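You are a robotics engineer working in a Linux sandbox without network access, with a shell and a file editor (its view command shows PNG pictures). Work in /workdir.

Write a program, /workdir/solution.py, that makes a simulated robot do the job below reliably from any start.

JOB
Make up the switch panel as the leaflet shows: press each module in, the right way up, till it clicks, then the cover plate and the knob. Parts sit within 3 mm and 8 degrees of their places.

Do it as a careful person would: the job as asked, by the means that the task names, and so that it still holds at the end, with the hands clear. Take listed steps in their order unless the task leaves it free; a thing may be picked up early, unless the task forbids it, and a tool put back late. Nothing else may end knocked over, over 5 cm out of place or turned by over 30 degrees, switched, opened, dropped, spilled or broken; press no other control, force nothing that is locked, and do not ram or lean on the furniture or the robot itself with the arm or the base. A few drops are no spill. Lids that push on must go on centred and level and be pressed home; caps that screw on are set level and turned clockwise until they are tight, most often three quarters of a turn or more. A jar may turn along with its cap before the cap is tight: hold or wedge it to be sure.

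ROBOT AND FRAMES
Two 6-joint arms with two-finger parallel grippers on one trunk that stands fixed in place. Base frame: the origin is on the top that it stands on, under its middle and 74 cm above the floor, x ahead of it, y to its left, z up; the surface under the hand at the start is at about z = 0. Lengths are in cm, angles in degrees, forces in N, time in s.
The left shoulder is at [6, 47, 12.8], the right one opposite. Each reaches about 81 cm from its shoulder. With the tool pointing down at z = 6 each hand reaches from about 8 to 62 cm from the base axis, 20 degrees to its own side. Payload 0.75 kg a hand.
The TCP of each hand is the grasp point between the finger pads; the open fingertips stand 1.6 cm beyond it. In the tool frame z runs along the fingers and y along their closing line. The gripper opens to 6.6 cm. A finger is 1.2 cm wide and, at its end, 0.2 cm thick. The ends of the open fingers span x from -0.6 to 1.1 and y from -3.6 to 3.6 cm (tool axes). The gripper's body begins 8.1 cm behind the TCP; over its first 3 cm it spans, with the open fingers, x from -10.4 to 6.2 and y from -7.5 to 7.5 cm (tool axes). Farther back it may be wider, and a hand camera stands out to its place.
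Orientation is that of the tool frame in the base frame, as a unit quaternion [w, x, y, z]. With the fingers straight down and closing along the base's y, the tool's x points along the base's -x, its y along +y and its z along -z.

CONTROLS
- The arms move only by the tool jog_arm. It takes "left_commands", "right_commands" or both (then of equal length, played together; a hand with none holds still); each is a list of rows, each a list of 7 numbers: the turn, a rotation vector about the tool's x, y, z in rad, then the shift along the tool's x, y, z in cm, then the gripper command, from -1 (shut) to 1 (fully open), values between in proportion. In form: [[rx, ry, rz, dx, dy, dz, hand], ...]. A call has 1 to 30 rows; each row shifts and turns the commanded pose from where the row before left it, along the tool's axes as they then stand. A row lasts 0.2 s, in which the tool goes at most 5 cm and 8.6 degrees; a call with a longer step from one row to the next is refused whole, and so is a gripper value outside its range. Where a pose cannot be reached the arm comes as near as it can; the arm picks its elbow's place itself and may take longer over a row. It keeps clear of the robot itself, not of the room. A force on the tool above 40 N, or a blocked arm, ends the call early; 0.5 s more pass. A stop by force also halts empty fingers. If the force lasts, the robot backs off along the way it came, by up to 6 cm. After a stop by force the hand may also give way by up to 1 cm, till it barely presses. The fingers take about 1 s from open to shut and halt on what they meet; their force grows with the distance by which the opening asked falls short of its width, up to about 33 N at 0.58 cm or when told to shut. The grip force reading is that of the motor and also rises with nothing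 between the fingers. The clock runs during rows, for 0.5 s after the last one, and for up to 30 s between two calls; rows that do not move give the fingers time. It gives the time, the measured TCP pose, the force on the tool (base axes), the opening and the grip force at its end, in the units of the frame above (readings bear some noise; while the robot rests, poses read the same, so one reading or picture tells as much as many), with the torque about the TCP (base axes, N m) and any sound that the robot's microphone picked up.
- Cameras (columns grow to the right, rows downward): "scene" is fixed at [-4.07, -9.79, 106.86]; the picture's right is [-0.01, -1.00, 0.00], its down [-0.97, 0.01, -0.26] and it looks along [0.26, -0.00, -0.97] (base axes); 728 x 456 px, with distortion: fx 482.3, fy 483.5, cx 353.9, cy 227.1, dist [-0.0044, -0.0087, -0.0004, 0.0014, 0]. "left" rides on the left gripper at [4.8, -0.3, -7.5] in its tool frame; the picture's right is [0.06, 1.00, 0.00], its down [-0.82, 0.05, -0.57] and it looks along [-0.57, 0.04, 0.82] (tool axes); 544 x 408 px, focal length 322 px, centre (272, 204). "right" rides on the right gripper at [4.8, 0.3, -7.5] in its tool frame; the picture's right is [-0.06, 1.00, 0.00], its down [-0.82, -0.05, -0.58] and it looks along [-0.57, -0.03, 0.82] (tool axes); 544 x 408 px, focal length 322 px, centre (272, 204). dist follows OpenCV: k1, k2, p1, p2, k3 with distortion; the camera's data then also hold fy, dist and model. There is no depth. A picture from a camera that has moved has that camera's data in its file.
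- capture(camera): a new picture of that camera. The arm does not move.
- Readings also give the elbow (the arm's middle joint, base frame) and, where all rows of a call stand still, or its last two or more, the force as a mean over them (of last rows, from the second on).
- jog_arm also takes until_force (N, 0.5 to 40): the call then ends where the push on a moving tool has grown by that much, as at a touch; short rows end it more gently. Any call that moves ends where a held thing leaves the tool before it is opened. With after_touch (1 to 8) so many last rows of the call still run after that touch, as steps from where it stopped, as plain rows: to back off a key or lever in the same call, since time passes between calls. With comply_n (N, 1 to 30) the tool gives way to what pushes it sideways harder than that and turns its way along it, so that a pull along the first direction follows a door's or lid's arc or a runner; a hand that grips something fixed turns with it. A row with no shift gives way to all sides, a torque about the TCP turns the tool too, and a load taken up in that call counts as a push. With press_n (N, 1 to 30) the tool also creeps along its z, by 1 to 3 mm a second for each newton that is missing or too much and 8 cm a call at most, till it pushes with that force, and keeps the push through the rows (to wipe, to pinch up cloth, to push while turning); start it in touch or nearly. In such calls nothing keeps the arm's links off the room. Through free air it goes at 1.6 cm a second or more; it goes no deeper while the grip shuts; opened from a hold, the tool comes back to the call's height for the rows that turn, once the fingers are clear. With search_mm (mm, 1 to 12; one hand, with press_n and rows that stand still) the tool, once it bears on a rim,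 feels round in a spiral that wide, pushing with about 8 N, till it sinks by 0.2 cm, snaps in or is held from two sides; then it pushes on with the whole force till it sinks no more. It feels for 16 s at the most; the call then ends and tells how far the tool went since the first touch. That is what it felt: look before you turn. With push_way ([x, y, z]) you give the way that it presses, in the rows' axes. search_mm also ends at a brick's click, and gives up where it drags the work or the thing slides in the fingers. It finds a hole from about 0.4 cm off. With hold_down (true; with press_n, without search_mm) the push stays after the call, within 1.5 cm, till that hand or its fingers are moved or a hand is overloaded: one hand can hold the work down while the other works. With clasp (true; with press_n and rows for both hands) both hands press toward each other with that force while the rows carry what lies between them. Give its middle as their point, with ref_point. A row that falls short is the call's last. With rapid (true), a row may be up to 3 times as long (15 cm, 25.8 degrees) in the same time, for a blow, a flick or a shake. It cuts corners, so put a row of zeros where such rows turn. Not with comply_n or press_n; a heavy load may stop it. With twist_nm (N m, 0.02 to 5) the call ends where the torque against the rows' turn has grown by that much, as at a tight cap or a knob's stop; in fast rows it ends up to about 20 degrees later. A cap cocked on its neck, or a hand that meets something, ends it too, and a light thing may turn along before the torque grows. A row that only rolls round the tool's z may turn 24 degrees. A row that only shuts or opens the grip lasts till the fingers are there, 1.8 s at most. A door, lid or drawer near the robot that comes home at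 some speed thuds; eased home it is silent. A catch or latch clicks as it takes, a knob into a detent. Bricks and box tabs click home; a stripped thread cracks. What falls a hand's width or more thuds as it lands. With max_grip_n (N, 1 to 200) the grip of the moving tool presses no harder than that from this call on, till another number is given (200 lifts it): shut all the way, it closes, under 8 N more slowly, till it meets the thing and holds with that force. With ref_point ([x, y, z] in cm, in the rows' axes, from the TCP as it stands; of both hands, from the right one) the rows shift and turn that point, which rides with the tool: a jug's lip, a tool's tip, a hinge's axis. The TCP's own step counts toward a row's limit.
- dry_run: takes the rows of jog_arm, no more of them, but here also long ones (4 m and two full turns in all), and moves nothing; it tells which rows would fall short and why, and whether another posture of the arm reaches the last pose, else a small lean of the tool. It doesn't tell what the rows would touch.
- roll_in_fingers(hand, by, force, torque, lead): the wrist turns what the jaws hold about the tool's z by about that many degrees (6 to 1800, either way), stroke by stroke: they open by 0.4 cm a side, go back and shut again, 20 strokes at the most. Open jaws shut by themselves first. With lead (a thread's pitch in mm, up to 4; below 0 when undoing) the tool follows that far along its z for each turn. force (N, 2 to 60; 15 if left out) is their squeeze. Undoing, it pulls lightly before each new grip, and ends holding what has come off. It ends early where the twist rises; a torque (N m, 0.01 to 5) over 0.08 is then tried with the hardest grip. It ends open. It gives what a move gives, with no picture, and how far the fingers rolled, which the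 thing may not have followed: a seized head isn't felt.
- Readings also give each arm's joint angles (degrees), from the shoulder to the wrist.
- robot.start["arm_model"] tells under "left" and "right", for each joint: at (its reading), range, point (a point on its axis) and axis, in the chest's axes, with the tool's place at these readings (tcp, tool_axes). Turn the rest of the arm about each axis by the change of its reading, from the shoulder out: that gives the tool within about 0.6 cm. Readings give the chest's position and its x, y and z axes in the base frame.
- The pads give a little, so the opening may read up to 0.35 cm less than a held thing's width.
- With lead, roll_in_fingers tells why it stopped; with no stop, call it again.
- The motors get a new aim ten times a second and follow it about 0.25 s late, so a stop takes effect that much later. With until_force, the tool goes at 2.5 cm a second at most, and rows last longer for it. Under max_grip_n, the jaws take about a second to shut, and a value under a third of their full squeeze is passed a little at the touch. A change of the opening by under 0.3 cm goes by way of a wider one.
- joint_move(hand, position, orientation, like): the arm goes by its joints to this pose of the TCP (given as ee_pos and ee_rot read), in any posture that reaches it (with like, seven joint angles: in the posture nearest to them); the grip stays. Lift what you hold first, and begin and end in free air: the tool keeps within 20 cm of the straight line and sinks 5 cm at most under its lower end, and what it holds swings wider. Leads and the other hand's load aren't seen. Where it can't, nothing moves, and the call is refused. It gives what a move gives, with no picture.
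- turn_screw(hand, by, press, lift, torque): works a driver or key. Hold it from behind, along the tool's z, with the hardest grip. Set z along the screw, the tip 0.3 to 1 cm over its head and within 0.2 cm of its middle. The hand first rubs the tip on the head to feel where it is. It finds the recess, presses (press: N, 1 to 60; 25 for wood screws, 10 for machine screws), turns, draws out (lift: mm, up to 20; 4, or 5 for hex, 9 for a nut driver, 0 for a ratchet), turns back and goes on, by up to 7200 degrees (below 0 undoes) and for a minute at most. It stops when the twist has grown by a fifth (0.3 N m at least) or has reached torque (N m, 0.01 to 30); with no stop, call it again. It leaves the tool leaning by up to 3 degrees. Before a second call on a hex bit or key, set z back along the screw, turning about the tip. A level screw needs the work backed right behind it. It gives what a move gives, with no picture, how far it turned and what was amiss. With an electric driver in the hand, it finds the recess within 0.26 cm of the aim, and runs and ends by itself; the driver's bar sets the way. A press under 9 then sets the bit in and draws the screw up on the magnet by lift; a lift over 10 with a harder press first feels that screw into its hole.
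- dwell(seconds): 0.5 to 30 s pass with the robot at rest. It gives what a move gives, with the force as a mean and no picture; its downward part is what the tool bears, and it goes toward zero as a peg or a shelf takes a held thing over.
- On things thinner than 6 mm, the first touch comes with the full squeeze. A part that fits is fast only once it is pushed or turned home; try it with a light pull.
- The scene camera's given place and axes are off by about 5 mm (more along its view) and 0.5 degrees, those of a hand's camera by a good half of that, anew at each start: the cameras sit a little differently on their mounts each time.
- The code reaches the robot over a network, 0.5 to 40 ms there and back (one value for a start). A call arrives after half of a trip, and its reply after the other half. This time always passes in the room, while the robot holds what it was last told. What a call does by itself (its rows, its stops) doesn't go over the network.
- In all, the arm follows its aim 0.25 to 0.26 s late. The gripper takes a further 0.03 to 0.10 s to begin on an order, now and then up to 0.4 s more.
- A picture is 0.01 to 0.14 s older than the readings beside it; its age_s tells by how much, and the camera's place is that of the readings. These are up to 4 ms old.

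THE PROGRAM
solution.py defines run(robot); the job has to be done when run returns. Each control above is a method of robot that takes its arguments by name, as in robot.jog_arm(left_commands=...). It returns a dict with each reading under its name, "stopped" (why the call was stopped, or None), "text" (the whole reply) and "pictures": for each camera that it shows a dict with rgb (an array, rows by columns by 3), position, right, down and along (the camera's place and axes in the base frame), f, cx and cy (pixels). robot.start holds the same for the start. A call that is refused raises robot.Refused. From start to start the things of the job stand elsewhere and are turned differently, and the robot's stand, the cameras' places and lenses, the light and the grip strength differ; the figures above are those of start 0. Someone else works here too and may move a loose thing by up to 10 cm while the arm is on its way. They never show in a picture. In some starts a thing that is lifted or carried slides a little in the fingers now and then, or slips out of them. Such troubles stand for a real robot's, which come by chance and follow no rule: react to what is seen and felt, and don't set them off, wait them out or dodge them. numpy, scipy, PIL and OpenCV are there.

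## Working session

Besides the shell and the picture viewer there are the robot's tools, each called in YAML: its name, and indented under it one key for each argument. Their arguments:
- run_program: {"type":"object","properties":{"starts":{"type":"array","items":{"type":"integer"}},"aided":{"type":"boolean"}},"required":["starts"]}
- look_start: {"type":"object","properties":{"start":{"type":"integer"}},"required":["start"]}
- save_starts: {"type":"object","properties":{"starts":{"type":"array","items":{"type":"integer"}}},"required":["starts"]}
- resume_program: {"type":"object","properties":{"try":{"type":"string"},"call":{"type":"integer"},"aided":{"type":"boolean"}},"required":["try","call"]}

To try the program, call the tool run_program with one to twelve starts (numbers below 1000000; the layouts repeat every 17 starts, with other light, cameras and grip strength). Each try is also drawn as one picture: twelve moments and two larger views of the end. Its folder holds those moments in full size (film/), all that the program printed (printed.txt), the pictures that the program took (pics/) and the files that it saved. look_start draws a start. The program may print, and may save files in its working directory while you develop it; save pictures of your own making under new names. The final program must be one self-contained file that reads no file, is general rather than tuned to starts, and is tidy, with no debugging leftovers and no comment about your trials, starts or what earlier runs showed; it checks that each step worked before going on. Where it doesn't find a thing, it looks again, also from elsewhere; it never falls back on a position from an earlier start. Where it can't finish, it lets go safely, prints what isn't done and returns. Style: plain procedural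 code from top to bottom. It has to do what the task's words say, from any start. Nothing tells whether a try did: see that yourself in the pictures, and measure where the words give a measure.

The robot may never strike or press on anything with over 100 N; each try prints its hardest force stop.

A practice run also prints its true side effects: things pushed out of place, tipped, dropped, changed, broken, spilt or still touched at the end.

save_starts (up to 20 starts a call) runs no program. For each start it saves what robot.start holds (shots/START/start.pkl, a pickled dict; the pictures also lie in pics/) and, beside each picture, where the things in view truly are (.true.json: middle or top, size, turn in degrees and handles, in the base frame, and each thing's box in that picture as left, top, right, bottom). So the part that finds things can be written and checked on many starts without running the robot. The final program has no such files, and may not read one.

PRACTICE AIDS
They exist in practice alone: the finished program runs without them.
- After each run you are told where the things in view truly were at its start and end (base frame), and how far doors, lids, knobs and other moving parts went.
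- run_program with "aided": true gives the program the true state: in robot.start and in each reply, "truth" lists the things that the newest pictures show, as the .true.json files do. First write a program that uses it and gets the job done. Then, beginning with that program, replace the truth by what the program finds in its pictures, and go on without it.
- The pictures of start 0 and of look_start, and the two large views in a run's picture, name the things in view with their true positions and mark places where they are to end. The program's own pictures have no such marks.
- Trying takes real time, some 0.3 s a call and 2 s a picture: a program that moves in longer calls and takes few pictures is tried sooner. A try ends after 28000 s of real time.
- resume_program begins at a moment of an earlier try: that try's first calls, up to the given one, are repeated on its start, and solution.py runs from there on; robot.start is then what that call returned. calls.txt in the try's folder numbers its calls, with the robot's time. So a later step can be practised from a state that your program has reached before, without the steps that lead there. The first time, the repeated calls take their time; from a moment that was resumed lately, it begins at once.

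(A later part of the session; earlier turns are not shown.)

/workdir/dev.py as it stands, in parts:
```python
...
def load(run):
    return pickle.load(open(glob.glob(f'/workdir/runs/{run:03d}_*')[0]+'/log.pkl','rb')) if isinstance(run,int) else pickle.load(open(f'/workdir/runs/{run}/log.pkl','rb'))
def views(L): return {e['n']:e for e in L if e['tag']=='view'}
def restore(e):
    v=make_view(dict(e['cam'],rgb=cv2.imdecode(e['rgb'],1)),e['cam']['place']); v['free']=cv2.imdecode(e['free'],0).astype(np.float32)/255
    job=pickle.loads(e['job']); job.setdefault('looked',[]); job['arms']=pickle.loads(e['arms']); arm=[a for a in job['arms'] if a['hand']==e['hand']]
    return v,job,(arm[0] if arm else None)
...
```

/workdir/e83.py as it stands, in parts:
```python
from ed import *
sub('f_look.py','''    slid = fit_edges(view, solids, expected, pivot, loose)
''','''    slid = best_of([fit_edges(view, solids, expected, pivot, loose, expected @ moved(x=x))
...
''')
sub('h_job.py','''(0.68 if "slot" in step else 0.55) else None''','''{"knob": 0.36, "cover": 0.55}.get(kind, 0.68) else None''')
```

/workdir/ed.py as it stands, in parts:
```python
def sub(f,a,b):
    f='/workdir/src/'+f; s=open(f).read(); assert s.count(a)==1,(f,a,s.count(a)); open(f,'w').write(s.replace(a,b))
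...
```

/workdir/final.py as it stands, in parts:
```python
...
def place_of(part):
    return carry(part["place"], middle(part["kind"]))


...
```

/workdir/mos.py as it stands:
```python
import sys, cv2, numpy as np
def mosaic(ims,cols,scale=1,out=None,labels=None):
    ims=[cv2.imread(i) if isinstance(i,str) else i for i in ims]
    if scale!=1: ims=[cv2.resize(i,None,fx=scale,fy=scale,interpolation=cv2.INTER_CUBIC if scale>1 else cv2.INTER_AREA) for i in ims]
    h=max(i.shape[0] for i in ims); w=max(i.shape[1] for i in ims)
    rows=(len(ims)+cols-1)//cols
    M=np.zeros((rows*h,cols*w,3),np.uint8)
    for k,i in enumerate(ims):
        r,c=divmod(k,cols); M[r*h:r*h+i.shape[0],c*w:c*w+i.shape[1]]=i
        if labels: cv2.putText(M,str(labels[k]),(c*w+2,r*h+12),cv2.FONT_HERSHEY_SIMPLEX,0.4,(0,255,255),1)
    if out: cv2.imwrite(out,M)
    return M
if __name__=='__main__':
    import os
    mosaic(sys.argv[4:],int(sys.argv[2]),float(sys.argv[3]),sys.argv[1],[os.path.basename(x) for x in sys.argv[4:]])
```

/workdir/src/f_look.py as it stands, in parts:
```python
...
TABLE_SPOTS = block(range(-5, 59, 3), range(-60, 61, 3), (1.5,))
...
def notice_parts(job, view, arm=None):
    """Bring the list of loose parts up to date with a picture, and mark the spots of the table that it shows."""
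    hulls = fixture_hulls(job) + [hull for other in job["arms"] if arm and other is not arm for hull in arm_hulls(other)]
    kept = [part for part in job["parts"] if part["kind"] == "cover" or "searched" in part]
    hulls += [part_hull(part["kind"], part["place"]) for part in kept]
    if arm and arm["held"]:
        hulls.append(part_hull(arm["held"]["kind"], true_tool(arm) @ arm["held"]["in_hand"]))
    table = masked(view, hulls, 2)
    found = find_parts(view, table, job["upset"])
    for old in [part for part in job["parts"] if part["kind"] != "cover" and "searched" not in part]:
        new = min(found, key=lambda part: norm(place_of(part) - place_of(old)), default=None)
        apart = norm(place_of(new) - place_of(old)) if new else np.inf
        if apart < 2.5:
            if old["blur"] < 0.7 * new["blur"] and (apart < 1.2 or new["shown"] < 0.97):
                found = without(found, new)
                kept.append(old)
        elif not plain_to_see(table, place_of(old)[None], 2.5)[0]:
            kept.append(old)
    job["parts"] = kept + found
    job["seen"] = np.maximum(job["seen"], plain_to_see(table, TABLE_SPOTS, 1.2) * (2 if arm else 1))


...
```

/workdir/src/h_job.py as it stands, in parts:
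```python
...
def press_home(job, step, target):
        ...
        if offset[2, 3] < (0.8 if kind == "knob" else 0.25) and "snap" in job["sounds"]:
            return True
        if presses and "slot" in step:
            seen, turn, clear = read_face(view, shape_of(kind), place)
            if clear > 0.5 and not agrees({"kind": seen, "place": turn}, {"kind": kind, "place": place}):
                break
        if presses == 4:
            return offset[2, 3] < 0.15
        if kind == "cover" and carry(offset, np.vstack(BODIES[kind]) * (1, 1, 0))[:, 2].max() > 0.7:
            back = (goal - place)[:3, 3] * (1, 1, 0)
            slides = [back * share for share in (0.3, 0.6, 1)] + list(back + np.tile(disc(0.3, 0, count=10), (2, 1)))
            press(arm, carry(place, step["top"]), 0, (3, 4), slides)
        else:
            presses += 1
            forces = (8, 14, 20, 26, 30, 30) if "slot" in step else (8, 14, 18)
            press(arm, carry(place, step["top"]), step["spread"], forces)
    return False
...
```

```bash
cd /workdir; cat src/f_search.py; grep -n "merit" src/*.py; cat t90.py; cat dev.py
```

```text
# ---------------------------------------------------------------- searching for a part that has fallen and may lie anyhow

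SEARCH_REACH = 9.0


def upward_ways(count):
    """So many directions, spread evenly over the upper half of a sphere."""
    z, around = (np.arange(count) + 0.5) / count, np.arange(count) * 2.39996
    return np.stack([np.sqrt(1 - z * z) * np.cos(around), np.sqrt(1 - z * z) * np.sin(around), z], 1)


def wire(shape, spacing):
    """Points along a shape's edges, from its middle, and the way that the edge runs at each."""
    half, uprights = half_width(shape), []
    if shape == "cover":
        rings = [slab(10.37, 7.77, 0.8), slab(9.08, 2.33, 0.8, y=ROW_Y), slab(9.08, 2.33, 0.8, y=-ROW_Y)]
    elif shape == "knob":
        rings = [disc(1.165, z, count=12) for z in (0, 1.55)]
    else:
        rings = [slab(half - 0.15, 1.78, 0.1)] + [slab(half - 0.04, 2.23, z) for z in (BODY_HEIGHT, FACE_HEIGHT)]
        uprights = [*zip(rings[0], rings[0] + (0, 0, BODY_HEIGHT - 0.1)), *zip(*rings[1:])]
    points, ways = [], []
    for start, end in [edge for ring in rings for edge in zip(ring, np.roll(ring, 1, 0))] + uprights:
        count = max(1, round(norm(end - start) / spacing))
        points += [start + (end - start) * (index + 0.5) / count for index in range(count)]
        ways += count * [(end - start) / norm(end - start)]
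    return np.array(points) - middle(shape), np.array(ways)


def edge_planes(view, points, blur):
    """For points of the world: how clear an edge shows there, and the normal of the plane through it and the camera."""
    grey = cv2.GaussianBlur(np.log(view["smooth"][..., :2].mean(2) + 20), (0, 0), 0.7)
    slope = (cv2.Sobel(grey, cv2.CV_32F, 1, 0) + 1j * cv2.Sobel(grey, cv2.CV_32F, 0, 1)) / 8
    doubled = slope ** 2 / (abs(slope) ** 2 + 0.012 ** 2) * view["strange"]
    doubled = cv2.GaussianBlur(np.dstack([doubled.real, doubled.imag]).astype(np.float32), (0, 0), blur)
    local = carry(inverse(view["place"]), points)
    real, imaginary = np.moveaxis(sample(doubled, pixels(view, local)), -1, 0)
    angle = np.arctan2(imaginary, real) / 2
    normals = np.cross(local, np.stack([-np.sin(angle), np.cos(angle), 0 * angle], -1)) @ view["place"][:3, :3].T
    normals /= np.linalg.norm(normals, axis=-1, keepdims=True)
    return np.minimum(np.hypot(real, imaginary) * max(2, blur), 1), normals.astype(np.float32)


def likely_places(views, bodies, shape, spot, count):
    """Poses round a spot in which the shape's edges run through free space where two or more pictures show edges."""
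    step, turn_step = (0.6, 5) if shape == "cover" else (0.3, 12)
    points, runs = wire(shape, 3 * step)
    margin, ways = int(np.linalg.norm(points, axis=1).max() / step) + 1, upward_ways(64).astype(np.float32)
    side = np.arange(-SEARCH_REACH - margin * step, SEARCH_REACH + margin * step, step)
    grid = np.stack(np.meshgrid(np.arange(0, 12.6, step), side + spot[1], side + spot[0], indexing="ij")[::-1], -1)
    room = np.array([distances(bodies, level.reshape(-1, 3)) for level in grid]).reshape(grid.shape[:3])
    seen = [edge_planes(view, grid.reshape(-1, len(side), 3), 0.5 * step * view["f"] / norm(view["place"][:3, 3] - spot))
            for view in views]
    votes = []
    for way in ways:
        each = np.array([clear * np.maximum(0, 1 - (normals @ way / 0.3) ** 2) for clear, normals in seen])
        pairs = np.maximum(0, each.sum(0) ** 2 - (each ** 2).sum(0)).reshape(room.shape) * (room > 0.25)
        votes.append(np.pad((70 * np.sqrt(pairs)).astype(np.uint16), ((margin, margin), (0, 0), (0, 0))))
    ups = upward_ways(20000 // turn_step ** 2)
    turns = [turned(z=np.degrees(np.arctan2(y, x))) @ turned(y=np.degrees(np.arccos(z))) @ turned(z=roll)
             for x, y, z in (ups[ups[:, 2] > 0.7] if shape == "cover" else np.vstack([ups, -ups]))
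             for roll in range(0, 1 if shape == "knob" else 180, turn_step)]
    inner = np.s_[:int(9 / step), margin:-margin, margin:-margin]
    best, which = np.zeros(room[inner].shape, np.uint16), np.zeros(room[inner].shape, int)
    for index, turn in enumerate(turns):
        total = np.zeros_like(best)
        for (x, y, z), way in zip(np.round(carry(turn, points) / step).astype(int) + margin, abs(carry(turn, runs) @ ways.T).argmax(1)):
            total += votes[way][z:z + len(best), y:y + best.shape[1], x:x + best.shape[2]]
        which[total > best] = index
        np.maximum(best, total, out=best)
    order = np.argsort(best * (room[inner] > 0.1), axis=None)[:-20000:-1]
    chosen = []
    for centre, index in zip(grid[inner].reshape(-1, 3)[order], which.ravel()[order]):
        place = moved(*centre) @ turns[index]
        near = [other for other in chosen if norm(other[:3, 3] - centre) < 7 * step]
        if len(near) < 4 and all(norm(other[:3, 3] - centre) > 3 * step or other[:3, 2] @ place[:3, 2] < 0.8 for other in near):
            chosen.append(place)
        if len(chosen) == count:
            break
    return [place @ moved(*-middle(shape)) for place in chosen]


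def fit_views(views, kind, place):
    """A part near this pose that lays its outlines on the edges of several pictures at once."""
    for reaches in ((7, 5), (4, 3), (3, 2), (2, 2)):
        centre, slack = moved(*carry(place, middle(kind))), np.array([1, 1, 1, 0.04, 0.04, 0.04]) * reaches[0]
        fits = [fit_edges(view, faceted(kind), place, centre, slack, reaches=reaches) for view in views]
        supports = [max(fit["support"], 0) + 0.01 for fit in fits]
        step = np.average([six(inverse(centre) @ fit["place"] @ inverse(place) @ centre) for fit in fits], 0, supports)
        place = centre @ pose(step[:3], step[3:]) @ inverse(centre) @ place
    shares = [fit["share"] for fit in fits if fit["share"]]
    return {"kind": kind, "place": place, "support": sum(supports), "share": np.mean(shares) if len(shares) > 2 else 0.0}


def aligned(job, view):
    """The view with its camera's place corrected by the panel, and a map of the pixels that are off the panel's own edges."""
    fit = fit_edges(view, panel_solids(job), job["frame"], job["frame"], (0.3, 0.3, 0.5, 0.3, 0.3, 0.2), reaches=(6, 4, 3, 2))
    view = dict(view, place=job["frame"] @ inverse(fit["place"]) @ view["place"]) if fit["share"] > 0.5 else view
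    strange = view["free"].copy()
    for points, _ in panel_solids(job):
        at = np.clip(world_pixels(view, carry(job["frame"], points)), -4000, 4000)
        cv2.polylines(strange, [cv2.convexHull(np.round(at).astype(np.int32))], True, 0, 5)
    return dict(view, strange=strange)


def covers(one, other):
    """Whether the other part's middle lies in or at the one; a cover plate stands for itself only."""
    if other["kind"] == "cover":
        return one["kind"] == "cover"
    return distances(faces_of([part_hull(one["kind"], one["place"])]), place_of(other)[None])[0] < 1


def sift(job, views, shape, spot):
    """The parts that several pictures show near a spot: any of this shape, and those that are noted there but in doubt."""
    sure = [part for part in job["parts"] if part["kind"] == "cover" != shape or upright(part["place"]) and part["blur"] < 0.12]
    bodies, centre = obstacles(dict(job, parts=sure)), moved(*middle(shape))
    fits = [fit_views(views, shape, place) for place in likely_places(views, bodies, shape, spot, 200)]
    fits += [fit_views(views, shape, fit["place"] @ centre @ pose(turn) @ inverse(centre))
             for fit in sorted(fits, key=lambda fit: -fit["support"])[:5]
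             for turn in Rotation.create_group("O").as_rotvec(degrees=True)]
    fits += [fit_views(views, part["kind"], part["place"]) for part in job["parts"]
             if part["kind"] != "cover" and norm(place_of(part) - spot) < 15]
    found = []
    for fit in sorted(fits, key=lambda fit: -fit["support"]):
        points = carry(fit["place"], wire(fit["kind"], 0.9)[0] + middle(fit["kind"]))
        borne = -1.6 < min(distances(bodies, points).min(), points[:, 2].min()) < 1.2
        if fit["share"] > (0.77 if fit["kind"] == "knob" else 0.7) and borne and not any(covers(other, fit) for other in found):
            found.append(fit)
    return [fit for fit in found if fit["kind"] == "cover" or not any(covers(fit, part) for part in sure)]


def search(job, spot, kind):
    """Look from four sides for a part of this kind near a spot. What shows there takes the place of what was in doubt."""
    views = [aligned(job, view) for view in look_at(job, spot, 4, 30 if kind == "cover" else 24)]
    if len(views) < 3:
        return
    found = sift(job, views, shape_of(kind), spot)
    job["parts"] = [part for part in job["parts"] if part["blur"] < 0.3 or norm(place_of(part) - spot) > 15]
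    for part in found:
        if part["kind"] not in ("cover", "knob") and upright(part["place"]):
            part["kind"], part["place"], _ = max((read_face(view, shape_of(part["kind"]), part["place"]) for view in views),
                                                 key=lambda reading: reading[2])
        trace("FOUND", part["kind"], part["support"], part["share"], place_of(part), six(part["place"])[:3])
        job["parts"] = [other for other in job["parts"] if not covers(part, other)] + [dict(part, blur=0.05, searched=True)]


def panel_spots(job):
    return list(carry(job["frame"], block((-5, 5), (-4, 4), (0,))))


def is_new(looks, how, where):
    """Whether a look isn't on a list of those taken; it is then put on it."""
    new = not any(how == earlier and norm(where - there) < 3 for earlier, there in looks)
    looks += new * [(how, where)]
    return new


def look_further(job, kind):
    """Take the next look for a part of this kind. False once all have been taken.

    The first is from above; then come near looks at the parts that may have been mistaken, looks from above with the
    arms elsewhere, near looks all over the table, first where nothing was seen from above, and at last searches.
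    """
    if job["looked"]:
        job["upset"] = True
    else:
        job["seen"] = np.where(distances(faces_of(fixture_hulls(job)), TABLE_SPOTS) > 1, 0, 2)
    alike = [part for part in job["parts"] if shape_of(part["kind"]) == shape_of(kind) and part["blur"] > 0.04]
    doubtful = sorted(alike, key=lambda part: -part["blur"]) + [part for part in job["parts"] if part["blur"] > 0.1]
    looks = [(survey, 0)] + [(look_at, place_of(part)) for part in doubtful if "cover" not in (kind, part["kind"])]
    for how, where in looks + [(survey, 45), (survey, -45)]:
        if is_new(job["looked"], how, where):
            trace("LOOK FURTHER", kind, how.__name__, where)
            how(job, where)
            return True
    origin = job["frame"][:3, 3] if job["fell"] is None else job["fell"]
    unseen = [(norm(spot - origin) + 30 * seen, spot) for spot, seen in zip(TABLE_SPOTS, job["seen"]) if seen < 2]
    if unseen:
        spot = min(unseen, key=lambda option: option[0])[1]
        trace("LOOK FURTHER", kind, "unseen", spot, len(unseen))
        job["seen"][np.linalg.norm(TABLE_SPOTS - spot, axis=1) < 3.5] = 2
        look_at(job, spot)
        return True
    grid = sorted(block(range(-6, 51, 14), range(-56, 57, 14), (1.5,)), key=lambda spot: norm(spot - origin))
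    for spot in panel_spots(job) + [spot for spot in grid if norm(spot - origin) < 42]:
        if is_new(job["searched"], shape_of(kind), spot):
            trace("LOOK FURTHER", kind, "search", spot)
            search(job, spot, kind)
            return True
    return False


def still_loose(job, kind):
    """How many parts of this kind's shape are not yet in their places."""
    kinds = [slot["kind"] for slot in job["slots"] if not slot["home"]] + ["knob"] + ["cover"] * (not job["cover_home"])
    return sum(shape_of(other) == shape_of(kind) for other in kinds)


def find_lost(job):
    """Look for a part that has left the fingers or isn't where it was let go, and make sure that it isn't on the panel."""
    kind, spot = job["lost"]["kind"], place_of(job["lost"]) * (1, 1, 0) + (0, 0, 3.5)
    job.update(lost=None, upset=True, fell=spot, looked=[], searched=[])
    survey(job)
    search(job, spot, kind)
    for spot in panel_spots(job):
        noted = sum(shape_of(part["kind"]) == shape_of(kind) and part["blur"] < 0.4 for part in job["parts"])
        if noted < still_loose(job, kind) and is_new(job["searched"], shape_of(kind), spot):
            search(job, spot, kind)
src/c_vision.py:148:    merit = peaks * np.sqrt(np.minimum(contrast, 0.25) * trust)[:, 1:-1] * np.exp(-0.5 * (steps[1:-1] / reach) ** 2)
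src/c_vision.py:149:    rows, best = np.arange(len(at)), merit.argmax(1) + 1
src/c_vision.py:152:    return offsets, (merit.max(1) > 0) & (contrast[rows, best] > 0.028)
src/c_vision.py:367:    part["merit"] = part["score"] * part["share"] ** 2 * (1 if upright(part["place"]) else 0.8)
src/c_vision.py:378:        best = best_of(found, "merit") if found else None
src/c_vision.py:413:    for part in sorted(filter(None, parts), key=lambda p: -p["merit"]):
exec(open("dev.py").read())
L=load("039_start317"); V=views(L); ims=[]
for n in (256,451,629):
    v,job,arm=restore(V[n])
    hulls = fixture_hulls(job) + [hull for other in job["arms"] if other is not arm for hull in arm_hulls(other)]
    table=masked(v,hulls,2)
    spot=np.array([34.4,20.4,0])
    print(n,job["upset"])
    rough = [match_shape(table, spot, shape, attitudes(shape, False)) for shape in FAMILY]
    for r in rough:
        a=(r["kind"],round(r["score"],1),round(r["match"],2),round(r["shown"],2)); p=refine_part(v,table,r)
        print("  ",a,p["kind"],round(p["share"],2),round(p["merit"],1),round(p["blur"],3),place_of(p))
    f=find_parts(v,table,job["upset"]); print([(p["kind"],place_of(p),round(p["blur"],3),round(p["share"],2)) for p in f])
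    ims.append(show(v,[(SOLIDS[p["kind"]],p["place"]) for p in f],1)); ims.append((v["classes"][...,1:]*255*table["free"][...,None]).astype(np.uint8))
mosaic(ims,2,1.0,'v/a.png')
import pickle, json, time, sys, glob
for f in sorted(glob.glob('/workdir/src/[a-y]_*.py')): exec(compile(open(f).read(),f,'exec'))
from mos import mosaic
np.set_printoptions(precision=2,suppress=True,linewidth=200)
def show(view,items,sc=2,free=None,im=None):
    if im is None: im=cv2.resize(view['rgb'].astype(np.uint8)[...,::-1],None,fx=sc,fy=sc,interpolation=cv2.INTER_CUBIC)
    for solids,place in items:
        pts=outline(unmasked(view),solids,inverse(view['place'])@place)[0]
        for q in (world_pixels(view,carry(place,pts))+0.5)*sc-0.5: cv2.circle(im,tuple(np.round(q*8).astype(int)),8,(0,255,255),-1,cv2.LINE_AA,3)
    return im
def trace(*a): print(*[f'{x:.2f}' if isinstance(x,float) else x for x in a])
def load(run):
    return pickle.load(open(glob.glob(f'/workdir/runs/{run:03d}_*')[0]+'/log.pkl','rb')) if isinstance(run,int) else pickle.load(open(f'/workdir/runs/{run}/log.pkl','rb'))
def views(L): return {e['n']:e for e in L if e['tag']=='view'}
def restore(e):
    v=make_view(dict(e['cam'],rgb=cv2.imdecode(e['rgb'],1)),e['cam']['place']); v['free']=cv2.imdecode(e['free'],0).astype(np.float32)/255
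    job=pickle.loads(e['job']); job.setdefault('looked',[]); job['arms']=pickle.loads(e['arms']); arm=[a for a in job['arms'] if a['hand']==e['hand']]
    return v,job,(arm[0] if arm else None)
def sheet(L,ns,cols=4,sc=0.9,out='v/a.png'):
    V=views(L); ims=[]
    for n in ns:
        im=cv2.imdecode(V[n]['rgb'],1)[...,::-1]; im=np.ascontiguousarray(cv2.resize(im,(544,408)) if im.shape[1]!=544 else im); cv2.putText(im,str(n),(5,18),0,0.6,(0,0,255),2); ims.append(im)
    mosaic(ims,cols,sc,out)
```

```bash
cd /workdir; cat src/c_vision.py
```

```text
# ---------------------------------------------------------------- pictures


def given_place(picture):
    left, _, right = np.linalg.svd(np.stack([picture["right"], picture["down"], picture["along"]], 1))
    place = moved(*picture["position"])
    place[:3, :3] = left @ right
    return place


def pixels(view, points):
    """Where points given in the camera's frame show in its picture."""
    depth = np.maximum(points[..., 2], 0.3)
    x, y = points[..., 0] / depth, points[..., 1] / depth
    if "dist" in view:
        k1, k2, p1, p2, k3 = view["dist"]
        r = np.minimum(x * x + y * y, 2.0)
        gain = 1 + r * (k1 + r * (k2 + r * k3))
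        x, y = x * gain + 2 * p1 * x * y + p2 * (r + 2 * x * x), y * gain + p1 * (r + 2 * y * y) + 2 * p2 * x * y
    return np.stack([view["f"] * x + view["cx"] - 0.5, view.get("fy", view["f"]) * y + view["cy"] - 0.5], -1)


def world_pixels(view, points):
    return pixels(view, carry(inverse(view["place"]), points))


def sample(image, at):
    return cv2.remap(image, at[..., 0].astype(np.float32), at[..., 1].astype(np.float32), cv2.INTER_LINEAR)


def fill_hull(image, at, value):
    hull = cv2.convexHull(np.clip(at, -4000, 4000).astype(np.float32))
    cv2.fillConvexPoly(image, np.round(hull * 8).astype(np.int32), value, cv2.LINE_8, 3)


def soft_step(value, width):
    return 0.5 + 0.5 * np.tanh(value / (2 * width))


def make_view(picture, place):
    """A picture with its camera's place and, for each pixel, its likeness to table, light, dark and warm."""
    view = {key: picture[key] for key in ("f", "fy", "cx", "cy", "dist") if key in picture}
    rgb = np.asarray(picture["rgb"], np.float32)
    smooth = cv2.GaussianBlur(rgb, (0, 0), 0.9) + 4
    teal = np.log((smooth[..., 1] + smooth[..., 2]) / (2 * smooth[..., 0]))
    light = np.log(smooth[..., 1])
    lit = smooth[..., 1] > 45
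    table = lit & (abs(teal - np.percentile(teal[lit], 95)) < 0.1)
    teal -= np.median(teal[table])
    light -= np.median(light[table])
    is_table, is_warm, is_light = soft_step(teal + 0.14, 0.025), soft_step(-teal - 0.55, 0.05), soft_step(light + 0.12, 0.07)
    neutral = (1 - is_table) * (1 - is_warm)
    view.update(place=place, rgb=rgb, free=np.ones(rgb.shape[:2], np.float32),
                smooth=cv2.GaussianBlur(rgb, (0, 0), 0.7),
                classes=np.dstack([is_table, neutral * is_light, neutral * (1 - is_light), is_warm]).astype(np.float32))
    return view


def masked(view, hulls, margin):
    """The view with the given convex bodies of the world struck off its map of usable pixels."""
    free = np.ones_like(view["free"])
    for points in hulls:
        local = carry(inverse(view["place"]), points)
        ahead, behind = local[local[:, 2] > 2, None], local[None, local[:, 2] <= 2]
        cuts = ahead + (behind - ahead) * (ahead[..., 2:] - 2) / (ahead[..., 2:] - behind[..., 2:])
        if len(ahead):
            fill_hull(free, pixels(view, np.vstack([ahead[:, 0], cuts.reshape(-1, 3)])), 0)
    return dict(view, free=cv2.erode(free, np.ones((2 * margin + 1, 2 * margin + 1))) * view["free"])


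def unmasked(view):
    return dict(view, free=np.ones_like(view["free"]))


def patched(view, older):
    """The view with its unusable pixels filled in from an older picture of the same fixed camera."""
    filled = {key: np.where(view["free"][..., None] > 0, view[key], older[key]) for key in ("rgb", "smooth", "classes")}
    return dict(view, free=np.maximum(view["free"], older["free"]), **filled)


def layers(solids, local):
    """Solids from the farthest to the nearest, for a part posed in the camera's frame; boxes show their faces too."""
    eye, result = inverse(local)[:3, 3], []
    for points, paint in solids if eye[2] > max(points[:, 2].max() for points, _ in solids[:2]) else solids[::-1]:
        result.append((points, paint))
        for axis, sign in itertools.product(range(3 * paint.endswith("box")), (-1, 1)):
            along = sign * points[:, axis]
            if sign * eye[axis] - along.max() > 0.12 * norm(eye):
                result.append((points[along > along.max() - 0.1] + 0.02 * sign * np.eye(3)[axis], f"{paint} {axis}"))
    return result


def inside(polygon, at):
    sides = np.roll(polygon, -1, 0) - polygon
    offsets = at[:, None] - polygon[None]
    return (sides[:, 0] * offsets[..., 1] - sides[:, 1] * offsets[..., 0] >= 0).all(1)


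def outline(view, solids, local):
    """Points on a part's visible outlines and their normals in the picture, which point to the lighter side.

    Also tells for each point how much an edge counts that gets darker that way instead, and the points' spacing.
    """
    drawn = []
    for points, paint in layers(solids, local):
        at = pixels(view, carry(local, points))
        order = cv2.convexHull(at.astype(np.float32), returnPoints=False).ravel()
        drawn.append((points[order], at[order], paint))
    corners, owners = np.vstack([d[0] for d in drawn]), np.repeat(range(len(drawn)), [len(d[0]) for d in drawn])
    sides = np.vstack([np.roll(d[0], -1, 0) - d[0] for d in drawn])
    spans = np.vstack([np.roll(d[1], -1, 0) - d[1] for d in drawn])
    lengths = np.linalg.norm(spans, axis=1)
    spacing = np.clip(lengths.sum() / 150, 2, 6)
    counts = np.clip(lengths / spacing, 1, 60).astype(int) * (lengths >= 1)
    side = np.repeat(range(len(counts)), counts)
    shares = (np.arange(len(side)) - np.repeat(np.cumsum(counts) - counts, counts) + 0.5) / counts[side]
    points, owners = corners[side] + shares[:, None] * sides[side], owners[side]
    normals = spans[side, ::-1] * (1, -1) / lengths[side, None]
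    in_camera = carry(local, points)
    at = pixels(view, in_camera)
    shades = np.array([SHADE[paint] for _, _, paint in drawn] + [SHADE[None]])
    within, beyond = np.full(len(at), -1), np.full(len(at), -1)
    for index, (_, polygon, _) in enumerate(drawn):
        if len(polygon) > 2:
            within[inside(polygon, at - 0.3 * normals)] = index
            beyond[inside(polygon, at + 0.6 * normals)] = index
    step = shades[beyond] - shades[owners]
    keep = (within <= owners) & (step != 0) & (in_camera[:, 2] > 1)
    if len(at):
        keep &= sample(view["free"], at[None])[0] > 0.99
    doubt = np.where(abs(step) < 0.09, 1, np.where(beyond >= 0, 0, 0.5))
    return points[keep], normals[keep] * np.sign(step[keep, None]), doubt[keep], spacing


def nearest_edges(view, at, normals, doubt, reach):
    """Offset along each normal to the best edge nearby, and whether there is one."""
    steps = np.arange(-reach - 1.5, reach + 1.6, 0.5)
    across = np.stack([-normals[:, 1], normals[:, 0]], 1)
    line = at[:, None] + steps[None, :, None] * normals[:, None]
    profile = sum(sample(view["smooth"], line + side * across[:, None]) for side in (-1.5, 0, 1.5)) / 3
    rise = np.linalg.norm(profile[:, 2:] ** 2 - profile[:, :-2] ** 2, axis=2)
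    change = np.log((profile[:, 2:] + 20) / (profile[:, :-2] + 20))
    contrast = np.sqrt(np.mean(change ** 2, 2))
    trust = np.where(change.sum(2) > 0, 1, doubt[:, None])
    steps = steps[1:-1]
    peaks = (rise[:, 1:-1] >= rise[:, :-2]) & (rise[:, 1:-1] >= rise[:, 2:])
    merit = peaks * np.sqrt(np.minimum(contrast, 0.25) * trust)[:, 1:-1] * np.exp(-0.5 * (steps[1:-1] / reach) ** 2)
    rows, best = np.arange(len(at)), merit.argmax(1) + 1
    before, peak, after = rise[rows, best - 1], rise[rows, best], rise[rows, best + 1]
    offsets = steps[best] + 0.25 * np.clip((before - after) / np.minimum(before - 2 * peak + after, -1e-6), -1, 1)
    return offsets, (merit.max(1) > 0) & (contrast[rows, best] > 0.028)


def best_shift(view, solids, starts, reach):
    """Of the given poses, each slid about in the picture by up to reach pixels, the one that lies best on edges."""
    smooth = cv2.GaussianBlur(np.log(view["smooth"][..., :2].mean(2) + 20), (0, 0), 1.6)
    slope = np.dstack([cv2.Sobel(smooth, cv2.CV_32F, 1, 0), cv2.Sobel(smooth, cv2.CV_32F, 0, 1)]) / 8
    slope *= (view["free"] / (np.linalg.norm(slope, axis=2) + 0.015))[..., None]
    half = reach // 2
    slope = np.pad(slope[::2, ::2], ((half + 1, half + 1), (half + 1, half + 1), (0, 0)))
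    best_score, best = -np.inf, starts[0]
    for start in starts:
        local = inverse(view["place"]) @ start
        points, normals, doubt, _ = outline(unmasked(view), solids, local)
        score = np.zeros((2 * half + 1, 2 * half + 1))
        for (u, v), normal, weight in zip(np.round(pixels(view, carry(local, points)) / 2).astype(int) + 1, normals, doubt):
            rise = slope[v:v + 2 * half + 1, u:u + 2 * half + 1] @ normal
            score += np.maximum(rise, -weight * rise)
        score /= np.sqrt(len(points) + 1)
        if score.max() > best_score:
            v, u = np.unravel_index(score.argmax(), score.shape)
            turn = np.degrees(np.array([(half - v) * 1.86, (u - half) * 1.8, 0]) / view["f"])
            best_score, best = score.max(), view["place"] @ pose(turn) @ local
    return best


def fit_edges(view, solids, expected, pivot, slack, start=None, reaches=(8, 6, 4, 3, 2)):
    """Pose of a part that lays its outlines on the picture's edges.

    The part may turn and shift from its expected pose by about slack, along the axes of the pose pivot.
    Also tells the share of outline that found an edge, and its support, which grows with the outline's length too.
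    """
    to_camera, on_pivot = inverse(view["place"]) @ pivot, inverse(pivot) @ expected
    values = np.zeros(6) if start is None else six(inverse(pivot) @ start @ inverse(on_pivot))
    prior = np.diag(1 / np.asarray(slack, float) ** 2)

    def local(v):
        return to_camera @ pose(v[:3], v[3:]) @ on_pivot

    for reach in reaches:
        points, normals, doubt, spacing = outline(view, solids, local(values))
        if len(points) < 12:
            return {"place": expected, "share": 0.0, "support": 0.0}
        at = pixels(view, carry(local(values), points))
        offsets, found = nearest_edges(view, at, normals, doubt, reach)
        targets = at + offsets[:, None] * normals
        slopes = np.stack([((pixels(view, carry(local(values + step), points)) - at) * normals).sum(1) * 1e3
                           for step in np.eye(6) * 1e-3], 1)
        for _ in range(4):
            miss = ((targets - pixels(view, carry(local(values), points))) * normals).sum(1)
            weights = found / (1 + (miss / (0.25 * reach)) ** 2) / (0.5 * reach) ** 2
            values = values + np.linalg.solve(slopes.T @ (slopes * weights[:, None]) + prior,
                                              slopes.T @ (weights * miss) - prior @ values)
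    share = float(np.mean(found & (abs(miss) < 1.2)))
    length = len(points) * spacing * norm(local(values)[:3, 3]) / view["f"]
    return {"place": view["place"] @ local(values), "share": share, "support": length * (share - 0.35)}


def best_of(fits, measure="support"):
    return max(fits, key=lambda fit: fit[measure])


def close_up(view, centre, scale, size):
    """A made-up camera at the view's place that looks straight at a point, with the map of its pixels."""
    eye = view["place"][:3, 3]
    along = (centre - eye) / norm(centre - eye)
    right = np.cross(view["place"][:3, 1], along)
    right /= norm(right)
    place = moved(*eye)
    place[:3, :3] = np.stack([right, np.cross(along, right), along], 1)
    camera = {"place": place, "f": scale * norm(centre - eye), "cx": size / 2, "cy": size / 2}
    u, v = np.meshgrid(*2 * [(np.arange(size) + 0.5 - size / 2) / camera["f"]])
    return camera, world_pixels(view, carry(place, 50 * np.dstack([u, v, np.ones_like(u)])))


def paint_part(camera, solids, place, image, colours):
    local = inverse(camera["place"]) @ place
    for points, paint in layers(solids, local):
        fill_hull(image, pixels(camera, carry(local, points)), colours[paint])
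    return image


# ---------------------------------------------------------------- finding the loose parts

MATCH = {"white": (-1, 1, -0.2, 0.8), "dark": (-0.5, -0.3, 0.8, -0.8), "black": (-0.8, 0.4, 0.9, -0.8),
         "knob": (-0.6, 1, 0.5, -1), "ribs": (-0.5, 0.4, 0.8, -1)}
HALO = (0, -1, -0.35, -0.3)
FAMILY = {"blank": ("blank", "plain", "red", "amber"), "socket": WIDE, "charger": ("charger",), "knob": ("knob",)}
SIDES = {shape: (turned(y=87), turned(y=-87), turned(x=77), turned(x=-77)) for shape in FAMILY} | {"knob": (turned(y=90),)}


def shape_of(kind):
    return next((shape for shape, kinds in FAMILY.items() if kind in kinds), kind)


def middle(kind):
    return np.array([0, 0, {"knob": 0.8, "cover": 0.4}.get(kind, 1.7)])


def resting(kind, attitude, x, y, floor=0.0):
    """Pose of a part in this attitude that rests on the floor with its middle over x, y."""
    place = attitude @ moved(*-middle(kind))
    lowest = min(carry(place, points)[:, 2].min() for points, _ in SOLIDS[kind][:2])
    return moved(x, y, floor - lowest) @ place


def upright(place):
    return place[2, 2] > 0.9


def attitudes(shape, lying):
    """The turns in which a shape looks different, as it stands or else as it lies on a side or on its face."""
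    span = {"knob": 1, "socket": 90}.get(shape, 180)
    if not lying:
        return [turned(z=yaw) for yaw in range(0, span, 10)]
    over = [turned(z=yaw) @ turned(x=180) for yaw in range(0, span, 10) if shape != "knob"]
    sides = SIDES[shape][::4 if shape == "socket" else 2]
    return over + [turned(z=yaw) @ side for side in sides for yaw in range(0, 180 if shape == "knob" else 360, 10)]


def match_shape(view, spot, shape, turns):
    """The pose of a shape, resting near a spot in one of the given turns, that explains most of the picture."""
    scale, size, slide = 6, 84, 13
    camera, lookup = close_up(view, spot + (0, 0, 1.7), scale, size)
    seen = sample(view["free"], lookup)
    classes = sample(view["classes"], lookup) * seen[..., None]
    best = None
    for turn in turns:
        place = resting(shape, turn, *spot)
        colours = MATCH if upright(turn) else dict(MATCH, dark=MATCH["black"])
        weights = paint_part(camera, SOLIDS[shape][:2], place, np.zeros((size, size, 4), np.float32), colours)
        body = (weights[..., 0] < 0).astype(np.uint8)
        weights[cv2.dilate(body, np.ones((7, 7))) > cv2.dilate(body, np.ones((3, 3)))] = HALO
        inner = np.s_[slide:-slide, slide:-slide]
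        scores = cv2.matchTemplate(classes, weights[inner], cv2.TM_CCORR)
        if best is None or scores.max() > best[0]:
            v, u = np.unravel_index(scores.argmax(), scores.shape)
            ideal = weights[inner].max(2)
            shown = float((ideal * seen[v:v + len(ideal), u:u + len(ideal)]).sum())
            best = (float(scores.max()), place, u - slide, v - slide, shown, shown / float(ideal.sum()))
    score, place, u, v, shown, share = best
    centre, eye = carry(place, middle(shape)), camera["place"][:3, 3]
    ray = centre - eye + camera["place"][:3, :3] @ (u / scale, v / scale, 0)
    shift = eye + ray * (centre[2] - eye[2]) / ray[2] - centre
    return {"kind": shape, "place": moved(*shift) @ place, "score": score / scale ** 2,
            "match": score / max(shown, 1.0), "shown": share}


def read_face(view, shape, place):
    """Kind of module and way up that best explain the marks on a face, and how clearly they do.

    Glare can make black look white, so from near only the marks tell the charger from the other narrow modules.
    """
    scale, size = 16, 112
    centre = carry(place, (0, 0, FACE_HEIGHT))
    camera, lookup = close_up(view, centre, scale, size)
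    pixel = scale * norm(centre - view["place"][:3, 3]) / view["f"]
    blur = np.hypot(1.0, 0.9 * pixel)
    seen = np.log(cv2.GaussianBlur(sample(view["rgb"], lookup), (0, 0), 1.0) + 8)
    border = 0.2 + 0.8 * pixel / scale
    face = np.zeros((size, size), np.float32)
    fill_hull(face, world_pixels(camera, carry(place, slab(half_width(shape) - border, 2.25 - border, FACE_HEIGHT + 0.1))), 1)
    v, u = np.nonzero(face * sample(view["free"], lookup) > 0.99)
    if len(u) < 60 or camera["place"][:3, 2] @ place[:3, 2] > -0.3:
        return shape, place, 0.0
    u0, v0 = (u - size / 2) / size, (v - size / 2) / size
    trend = np.linalg.qr(np.stack([np.ones(len(u)), u0, v0, u0 * u0, u0 * v0, v0 * v0], 1))[0]

    def detail(values):
        level = values.mean(1, keepdims=True)
        colour = values - level
        return np.c_[level - trend @ (trend.T @ level), colour - colour.mean(0)].ravel()

    seen = detail(seen[v, u])
    costs = []
    kinds = FAMILY["blank"] + FAMILY["charger"] if shape != "socket" and pixel < 0.1 * scale else FAMILY[shape]
    for kind, yaw in itertools.product(kinds, (0, 90, 180, 270)):
        if yaw in (90, 270) and kind not in WIDE or yaw == 180 and kind in ("blank", "amber"):
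            continue
        drawn = np.full((size, size, 3), TINT[SOLIDS[kind][1][1]], np.float32)
        paint_part(camera, SOLIDS[kind][1:], place @ turned(z=yaw), drawn, TINT)
        drawn = detail(np.log(cv2.GaussianBlur(drawn, (0, 0), blur) + 0.04)[v, u])
        gain = np.clip(drawn @ seen / (drawn @ drawn + 1e-9), 0.35, 1.3)
        costs.append((float(np.sum((seen - gain * drawn) ** 2)), kind, yaw))
    costs.sort()
    return costs[0][1], place @ turned(z=costs[0][2]), (costs[1][0] / costs[0][0] - 1) * (len(u) > 0.85 * face.sum())


def place_of(part):
    return carry(part["place"], middle(part["kind"]))


def propped(view, part):
    """The part, drawn toward the camera if it would else be sunk into the table."""
    sunk = max(0, -0.2 - carry(part["place"], np.vstack(BODIES[part["kind"]]))[:, 2].min())
    ray = view["place"][:3, 3] - place_of(part)
    return dict(part, place=moved(*ray * sunk / ray[2]) @ part["place"])


def refine_part(view, table, part):
    """Fit a roughly placed part to the picture's edges and read which kind it is.

    Its blur tells how little the picture is to be trusted: the size of a pixel there, or more if the part is
    partly hidden, fits badly or has no clear face.
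    """
    pixel = norm(place_of(part) - view["place"][:3, 3]) / view["f"]
    reaches = [max(2, reach * min(1, 0.045 / pixel)) for reach in (8, 5, 3, 2)]
    tilt, clear = 0.4 if upright(part["place"]) else 6, 1.0
    for again in (False, True):
        if again and part["kind"] != "knob":
            part["kind"], part["place"], clear = read_face(view, shape_of(part["kind"]), part["place"])
        part.update(fit_edges(table, SOLIDS[part["kind"]], part["place"], moved(*place_of(part)),
                              (tilt, tilt, 10, 0.5, 0.5, 0.15), reaches=reaches))
    part["blur"] = pixel * (1 if part["shown"] > 0.97 and clear > 0.05 else 3) * (1 if upright(part["place"]) else 1.5)
    part["blur"] *= np.clip(0.85 / (part["share"] + 0.01), 1, 1.5) ** 6
    part["merit"] = part["score"] * part["share"] ** 2 * (1 if upright(part["place"]) else 0.8)
    return propped(view, part)


def examine(view, table, spot, upset):
    """The part near a spot, or None. After an upset it may also lie on a side or on its face."""
    found = []
    for lying in (False, True):
        rough = [match_shape(table, spot, shape, attitudes(shape, lying)) for shape in FAMILY]
        rough = [part for part in rough if part["match"] > 0.3 and part["shown"] > (0.9 if lying else 0.45)]
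        found += [refine_part(view, table, part) for part in rough if part["score"] > 0.65 * best_of(rough, "score")["score"]]
        best = best_of(found, "merit") if found else None
        if not upset or best and (best["shown"] < 0.8 or best["share"] > 0.85 and best["match"] > 0.6):
            break
    return best if best and best["share"] > 0.6 else None


def track(view, part, reach):
    """A known part with its pose fitted to a new picture, or None if it doesn't show near there."""
    kind, centre = part["kind"], moved(*place_of(part))
    tilt = 0.3 if part["place"][2, 2] > 0.999 else 4
    starts = [centre @ pose((0, 0, yaw), (0, 0, z)) @ inverse(centre) @ part["place"]
              for yaw in (-4, -2, 0, 2, 4) for z in ((-1.6, 0, 1.6) if kind == "cover" else (0,))]
    solids = SOLIDS[kind] if kind == "cover" else creased(SOLIDS[kind])
    solids = faceted(kind) if "searched" in part and part["place"][2, 2] < 0.98 else solids
    fit = fit_edges(view, solids, best_shift(view, solids, starts, reach), centre,
                    (tilt, tilt, 3, 0.3, 0.3, 0.2) if kind != "knob" or tilt > 1 else (tilt, tilt, 0.01, 0.3, 0.3, 0.06))
    trace("track", kind, fit["share"], gap(fit["place"], part["place"]))
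    return propped(view, dict(part, **fit)) if fit["share"] > 0.52 else None


def table_grid(step, z):
    x, y = np.meshgrid(np.arange(-10, 64, step), np.arange(-64, 64, step))
    return np.dstack([x, y, np.full(x.shape, z)])


def find_parts(view, table, upset):
    """All loose parts that a picture shows; table is the same view with all but the bare table masked."""
    grid = table_grid(0.25, 2.2)
    local = carry(inverse(view["place"]), grid)
    classes = sample(view["classes"] * table["free"][..., None], pixels(view, local))
    classes *= ((local[..., 2] > 1) & (np.linalg.norm(local, axis=2) < (170 if "dist" in view else 40)))[..., None]
    heap, around = cv2.GaussianBlur(classes @ (0, 1, 0.7, 1), (0, 0), 4), cv2.blur(classes, (41, 41))
    peaks = (heap == cv2.dilate(heap, np.ones((17, 17)))) & (heap > 0.16) & (around[..., 0] > 0.35 * around.sum(2))
    parts = [examine(view, table, spot * (1, 1, 0), upset) for spot in grid[peaks]]
    kept = []
    for part in sorted(filter(None, parts), key=lambda p: -p["merit"]):
        if all(norm(place_of(part) - place_of(other)) > 2.2 for other in kept):
            kept.append(part)
    return kept


# ---------------------------------------------------------------- finding the frame, the cover plate and the leaflet


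def match_plate(view, z, weigh, yaws):
    """Score and pose on a level plane where a plate's template matches best."""
    step = 0.4
    grid = table_grid(step, z)
    classes = sample(view["classes"] * view["free"][..., None], world_pixels(view, grid))
    x, y = np.meshgrid(*2 * [np.arange(-38, 39) * step])
    best = (-np.inf, None)
    for yaw in yaws:
        local = carry(turned(z=-yaw), np.dstack([x, y, 0 * x]))
        weights = weigh(abs(local[..., 0]), abs(local[..., 1])).astype(np.float32)
        scores = cv2.matchTemplate(classes, weights, cv2.TM_CCORR) / weights.max(2).sum()
        if scores.max() > best[0]:
            row, column = np.unravel_index(scores.argmax(), scores.shape)
            best = (float(scores.max()), moved(*grid[row + 38, column + 38]) @ turned(z=yaw))
    return best


def frame_weights(x, y):
    top = (x < FRAME_HALF[0]) & (y < FRAME_HALF[1])
    slots = (x < 9) & (abs(y - ROW_Y) < 1.9)
    around = ~top & (x < FRAME_HALF[0] + 2) & (y < FRAME_HALF[1] + 2)
    return (np.multiply.outer(top & ~slots, (-1, 1, 0, -1)) + np.multiply.outer(slots, (-1.5, 0.3, 0.6, -1))
            + np.multiply.outer(around, (0.5, -1, -0.3, 1)))


def cover_weights(x, y):
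    whole = (x < 10.4) & (y < 7.8)
    windows = (x < 9.05) & (abs(y - ROW_Y) < 2.3)
    around = ~whole & (x < 11.6) & (y < 9)
    return np.multiply.outer(whole & ~windows, (-1, 1, -1, -1)) + np.multiply.outer(windows | around, (0.5, -1, 0, 0.5))


def find_leaflet(view, frame):
    """Pose of the middle of the leaflet's front foot."""
    face = [(x, 0.364 * z, z) for x in np.arange(-20.25, 21, 1.5) for z in (0.8, 3)]
    face += [(x, 0.364 * z, z) for x in (-20.2, 20.2) for z in np.arange(1, 12.0)]
    around = [(x, -1.0, 0) for x in np.arange(-20.25, 21, 1.5)]
    around += [(x, 0.364 * z, z) for x in (-21.8, 21.8) for z in np.arange(1, 8.0)]
    offsets = np.stack(np.meshgrid(np.arange(-16, 16, 0.6), np.arange(-25, 25, 0.6), [0.0]), -1).reshape(-1, 1, 3)
    offsets = offsets + (frame[0, 3] + 24, frame[1, 3], 0)
    light = (view["classes"][..., 1] - view["classes"][..., 0]) * view["free"]
    best = (-np.inf, None)
    for yaw in range(-120, -59, 2):
        values = sample(light, world_pixels(view, offsets + carry(turned(z=yaw), face + around)))
        scores = (values[:, :len(face)].mean(1) - values[:, len(face):].mean(1)) / 2
        if scores.max() > best[0]:
            best = (float(scores.max()), moved(*offsets[scores.argmax(), 0]) @ turned(z=yaw))
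    return best[1]
```

```bash
cd /workdir; cp -r src src_039; python3 - <<'E'
from ed import *
sub('f_look.py','''            if old["blur"] < 0.7 * new["blur"] and (apart < 1.2 or new["shown"] < 0.97):
''','''            mistaken = arm and old["blur"] > 0.1 and new["merit"] > 1.5 * old.get("merit", np.inf)
            if old["blur"] < 0.7 * new["blur"] and (apart < 1.2 or new["shown"] < 0.97) and not mistaken:
''')
sub('h_job.py','[:, 2].max() > 0.7:','[:, 2].max() > 0.45:')
E
cat > t91.py <<'E'
exec(open("dev.py").read())
L=load("039_start317"); V=views(L)
for n in (256,451):
    v,job,arm=restore(V[n])
    job.setdefault("seen",np.zeros(len(TABLE_SPOTS)))
    print(n,[(p["kind"],place_of(p)[:2].round(1).tolist(),round(p["blur"],2),round(p.get("merit",-1),1)) for p in job["parts"]])
    notice_parts(job,v,arm)
    print(n,[(p["kind"],place_of(p)[:2].round(1).tolist(),round(p["blur"],2),round(p.get("merit",-1),1)) for p in job["parts"]])
E
python3 t91.py; cat tidy.py; python3 tidy.py final.py; wc final.py
```

```text
256 [('cover', [36.6, -18.0], 0.25, -1), ('socket', [46.3, 40.8], np.float64(0.07), 20.1), ('charger', [21.4, 23.0], np.float64(0.07), 6.9), ('regulator', [42.3, 23.9], np.float64(0.06), 19.4), ('amber', [10.3, -26.0], np.float64(0.07), 10.6), ('red', [8.6, -4.6], np.float64(0.07), 10.2), ('red', [24.4, -34.5], np.float64(0.08), 8.5), ('knob', [23.7, 39.4], np.float64(0.08), 3.2), ('socket', [34.4, 20.4], np.float64(0.26), 10.0)]
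256 [('cover', [36.6, -18.0], 0.25, -1), ('socket', [46.3, 40.8], np.float64(0.07), 20.1), ('charger', [21.4, 23.0], np.float64(0.07), 6.9), ('amber', [10.3, -26.0], np.float64(0.07), 10.6), ('red', [8.6, -4.6], np.float64(0.07), 10.2), ('red', [24.4, -34.5], np.float64(0.08), 8.5), ('knob', [23.7, 39.4], np.float64(0.08), 3.2), ('regulator', [42.2, 23.9], np.float64(0.06), 19.6), ('blank', [34.1, 21.0], np.float64(0.15), 6.2)]
451 [('cover', [36.6, -18.0], 0.25, -1), ('knob', [23.7, 39.4], np.float64(0.08), 3.2), ('blank', [34.1, 21.0], np.float64(0.15), 6.2)]
451 [('cover', [36.6, -18.0], 0.25, -1), ('knob', [23.7, 39.4], np.float64(0.08), 3.2), ('socket', [34.4, 20.3], np.float64(0.23), 13.9)]
import ast,glob,re,sys
src="".join(open(f).read()+"\n" for f in sorted(glob.glob("src/[a-y]_*.py")))
drop=set()
for node in ast.walk(ast.parse(src)):
    if isinstance(node,ast.Expr) and isinstance(node.value,ast.Call) and getattr(node.value.func,"id","")=="trace":
        drop|=set(range(node.lineno,node.end_lineno+1))
out="\n".join(l for i,l in enumerate(src.split("\n"),1) if i not in drop).replace(" as refusal","")
out=re.sub(r"\n+(# -{20})",r"\n\n\n\1",out).rstrip()+"\n"
assert "trace" not in out
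compile(out,"x","exec"); open(sys.argv[1],"w").write(out); print(len(out.split("\n")),"lines; longest",max(map(len,out.split("\n"))))
2104 lines; longest 136
  2103  13971 105557 final.py
```

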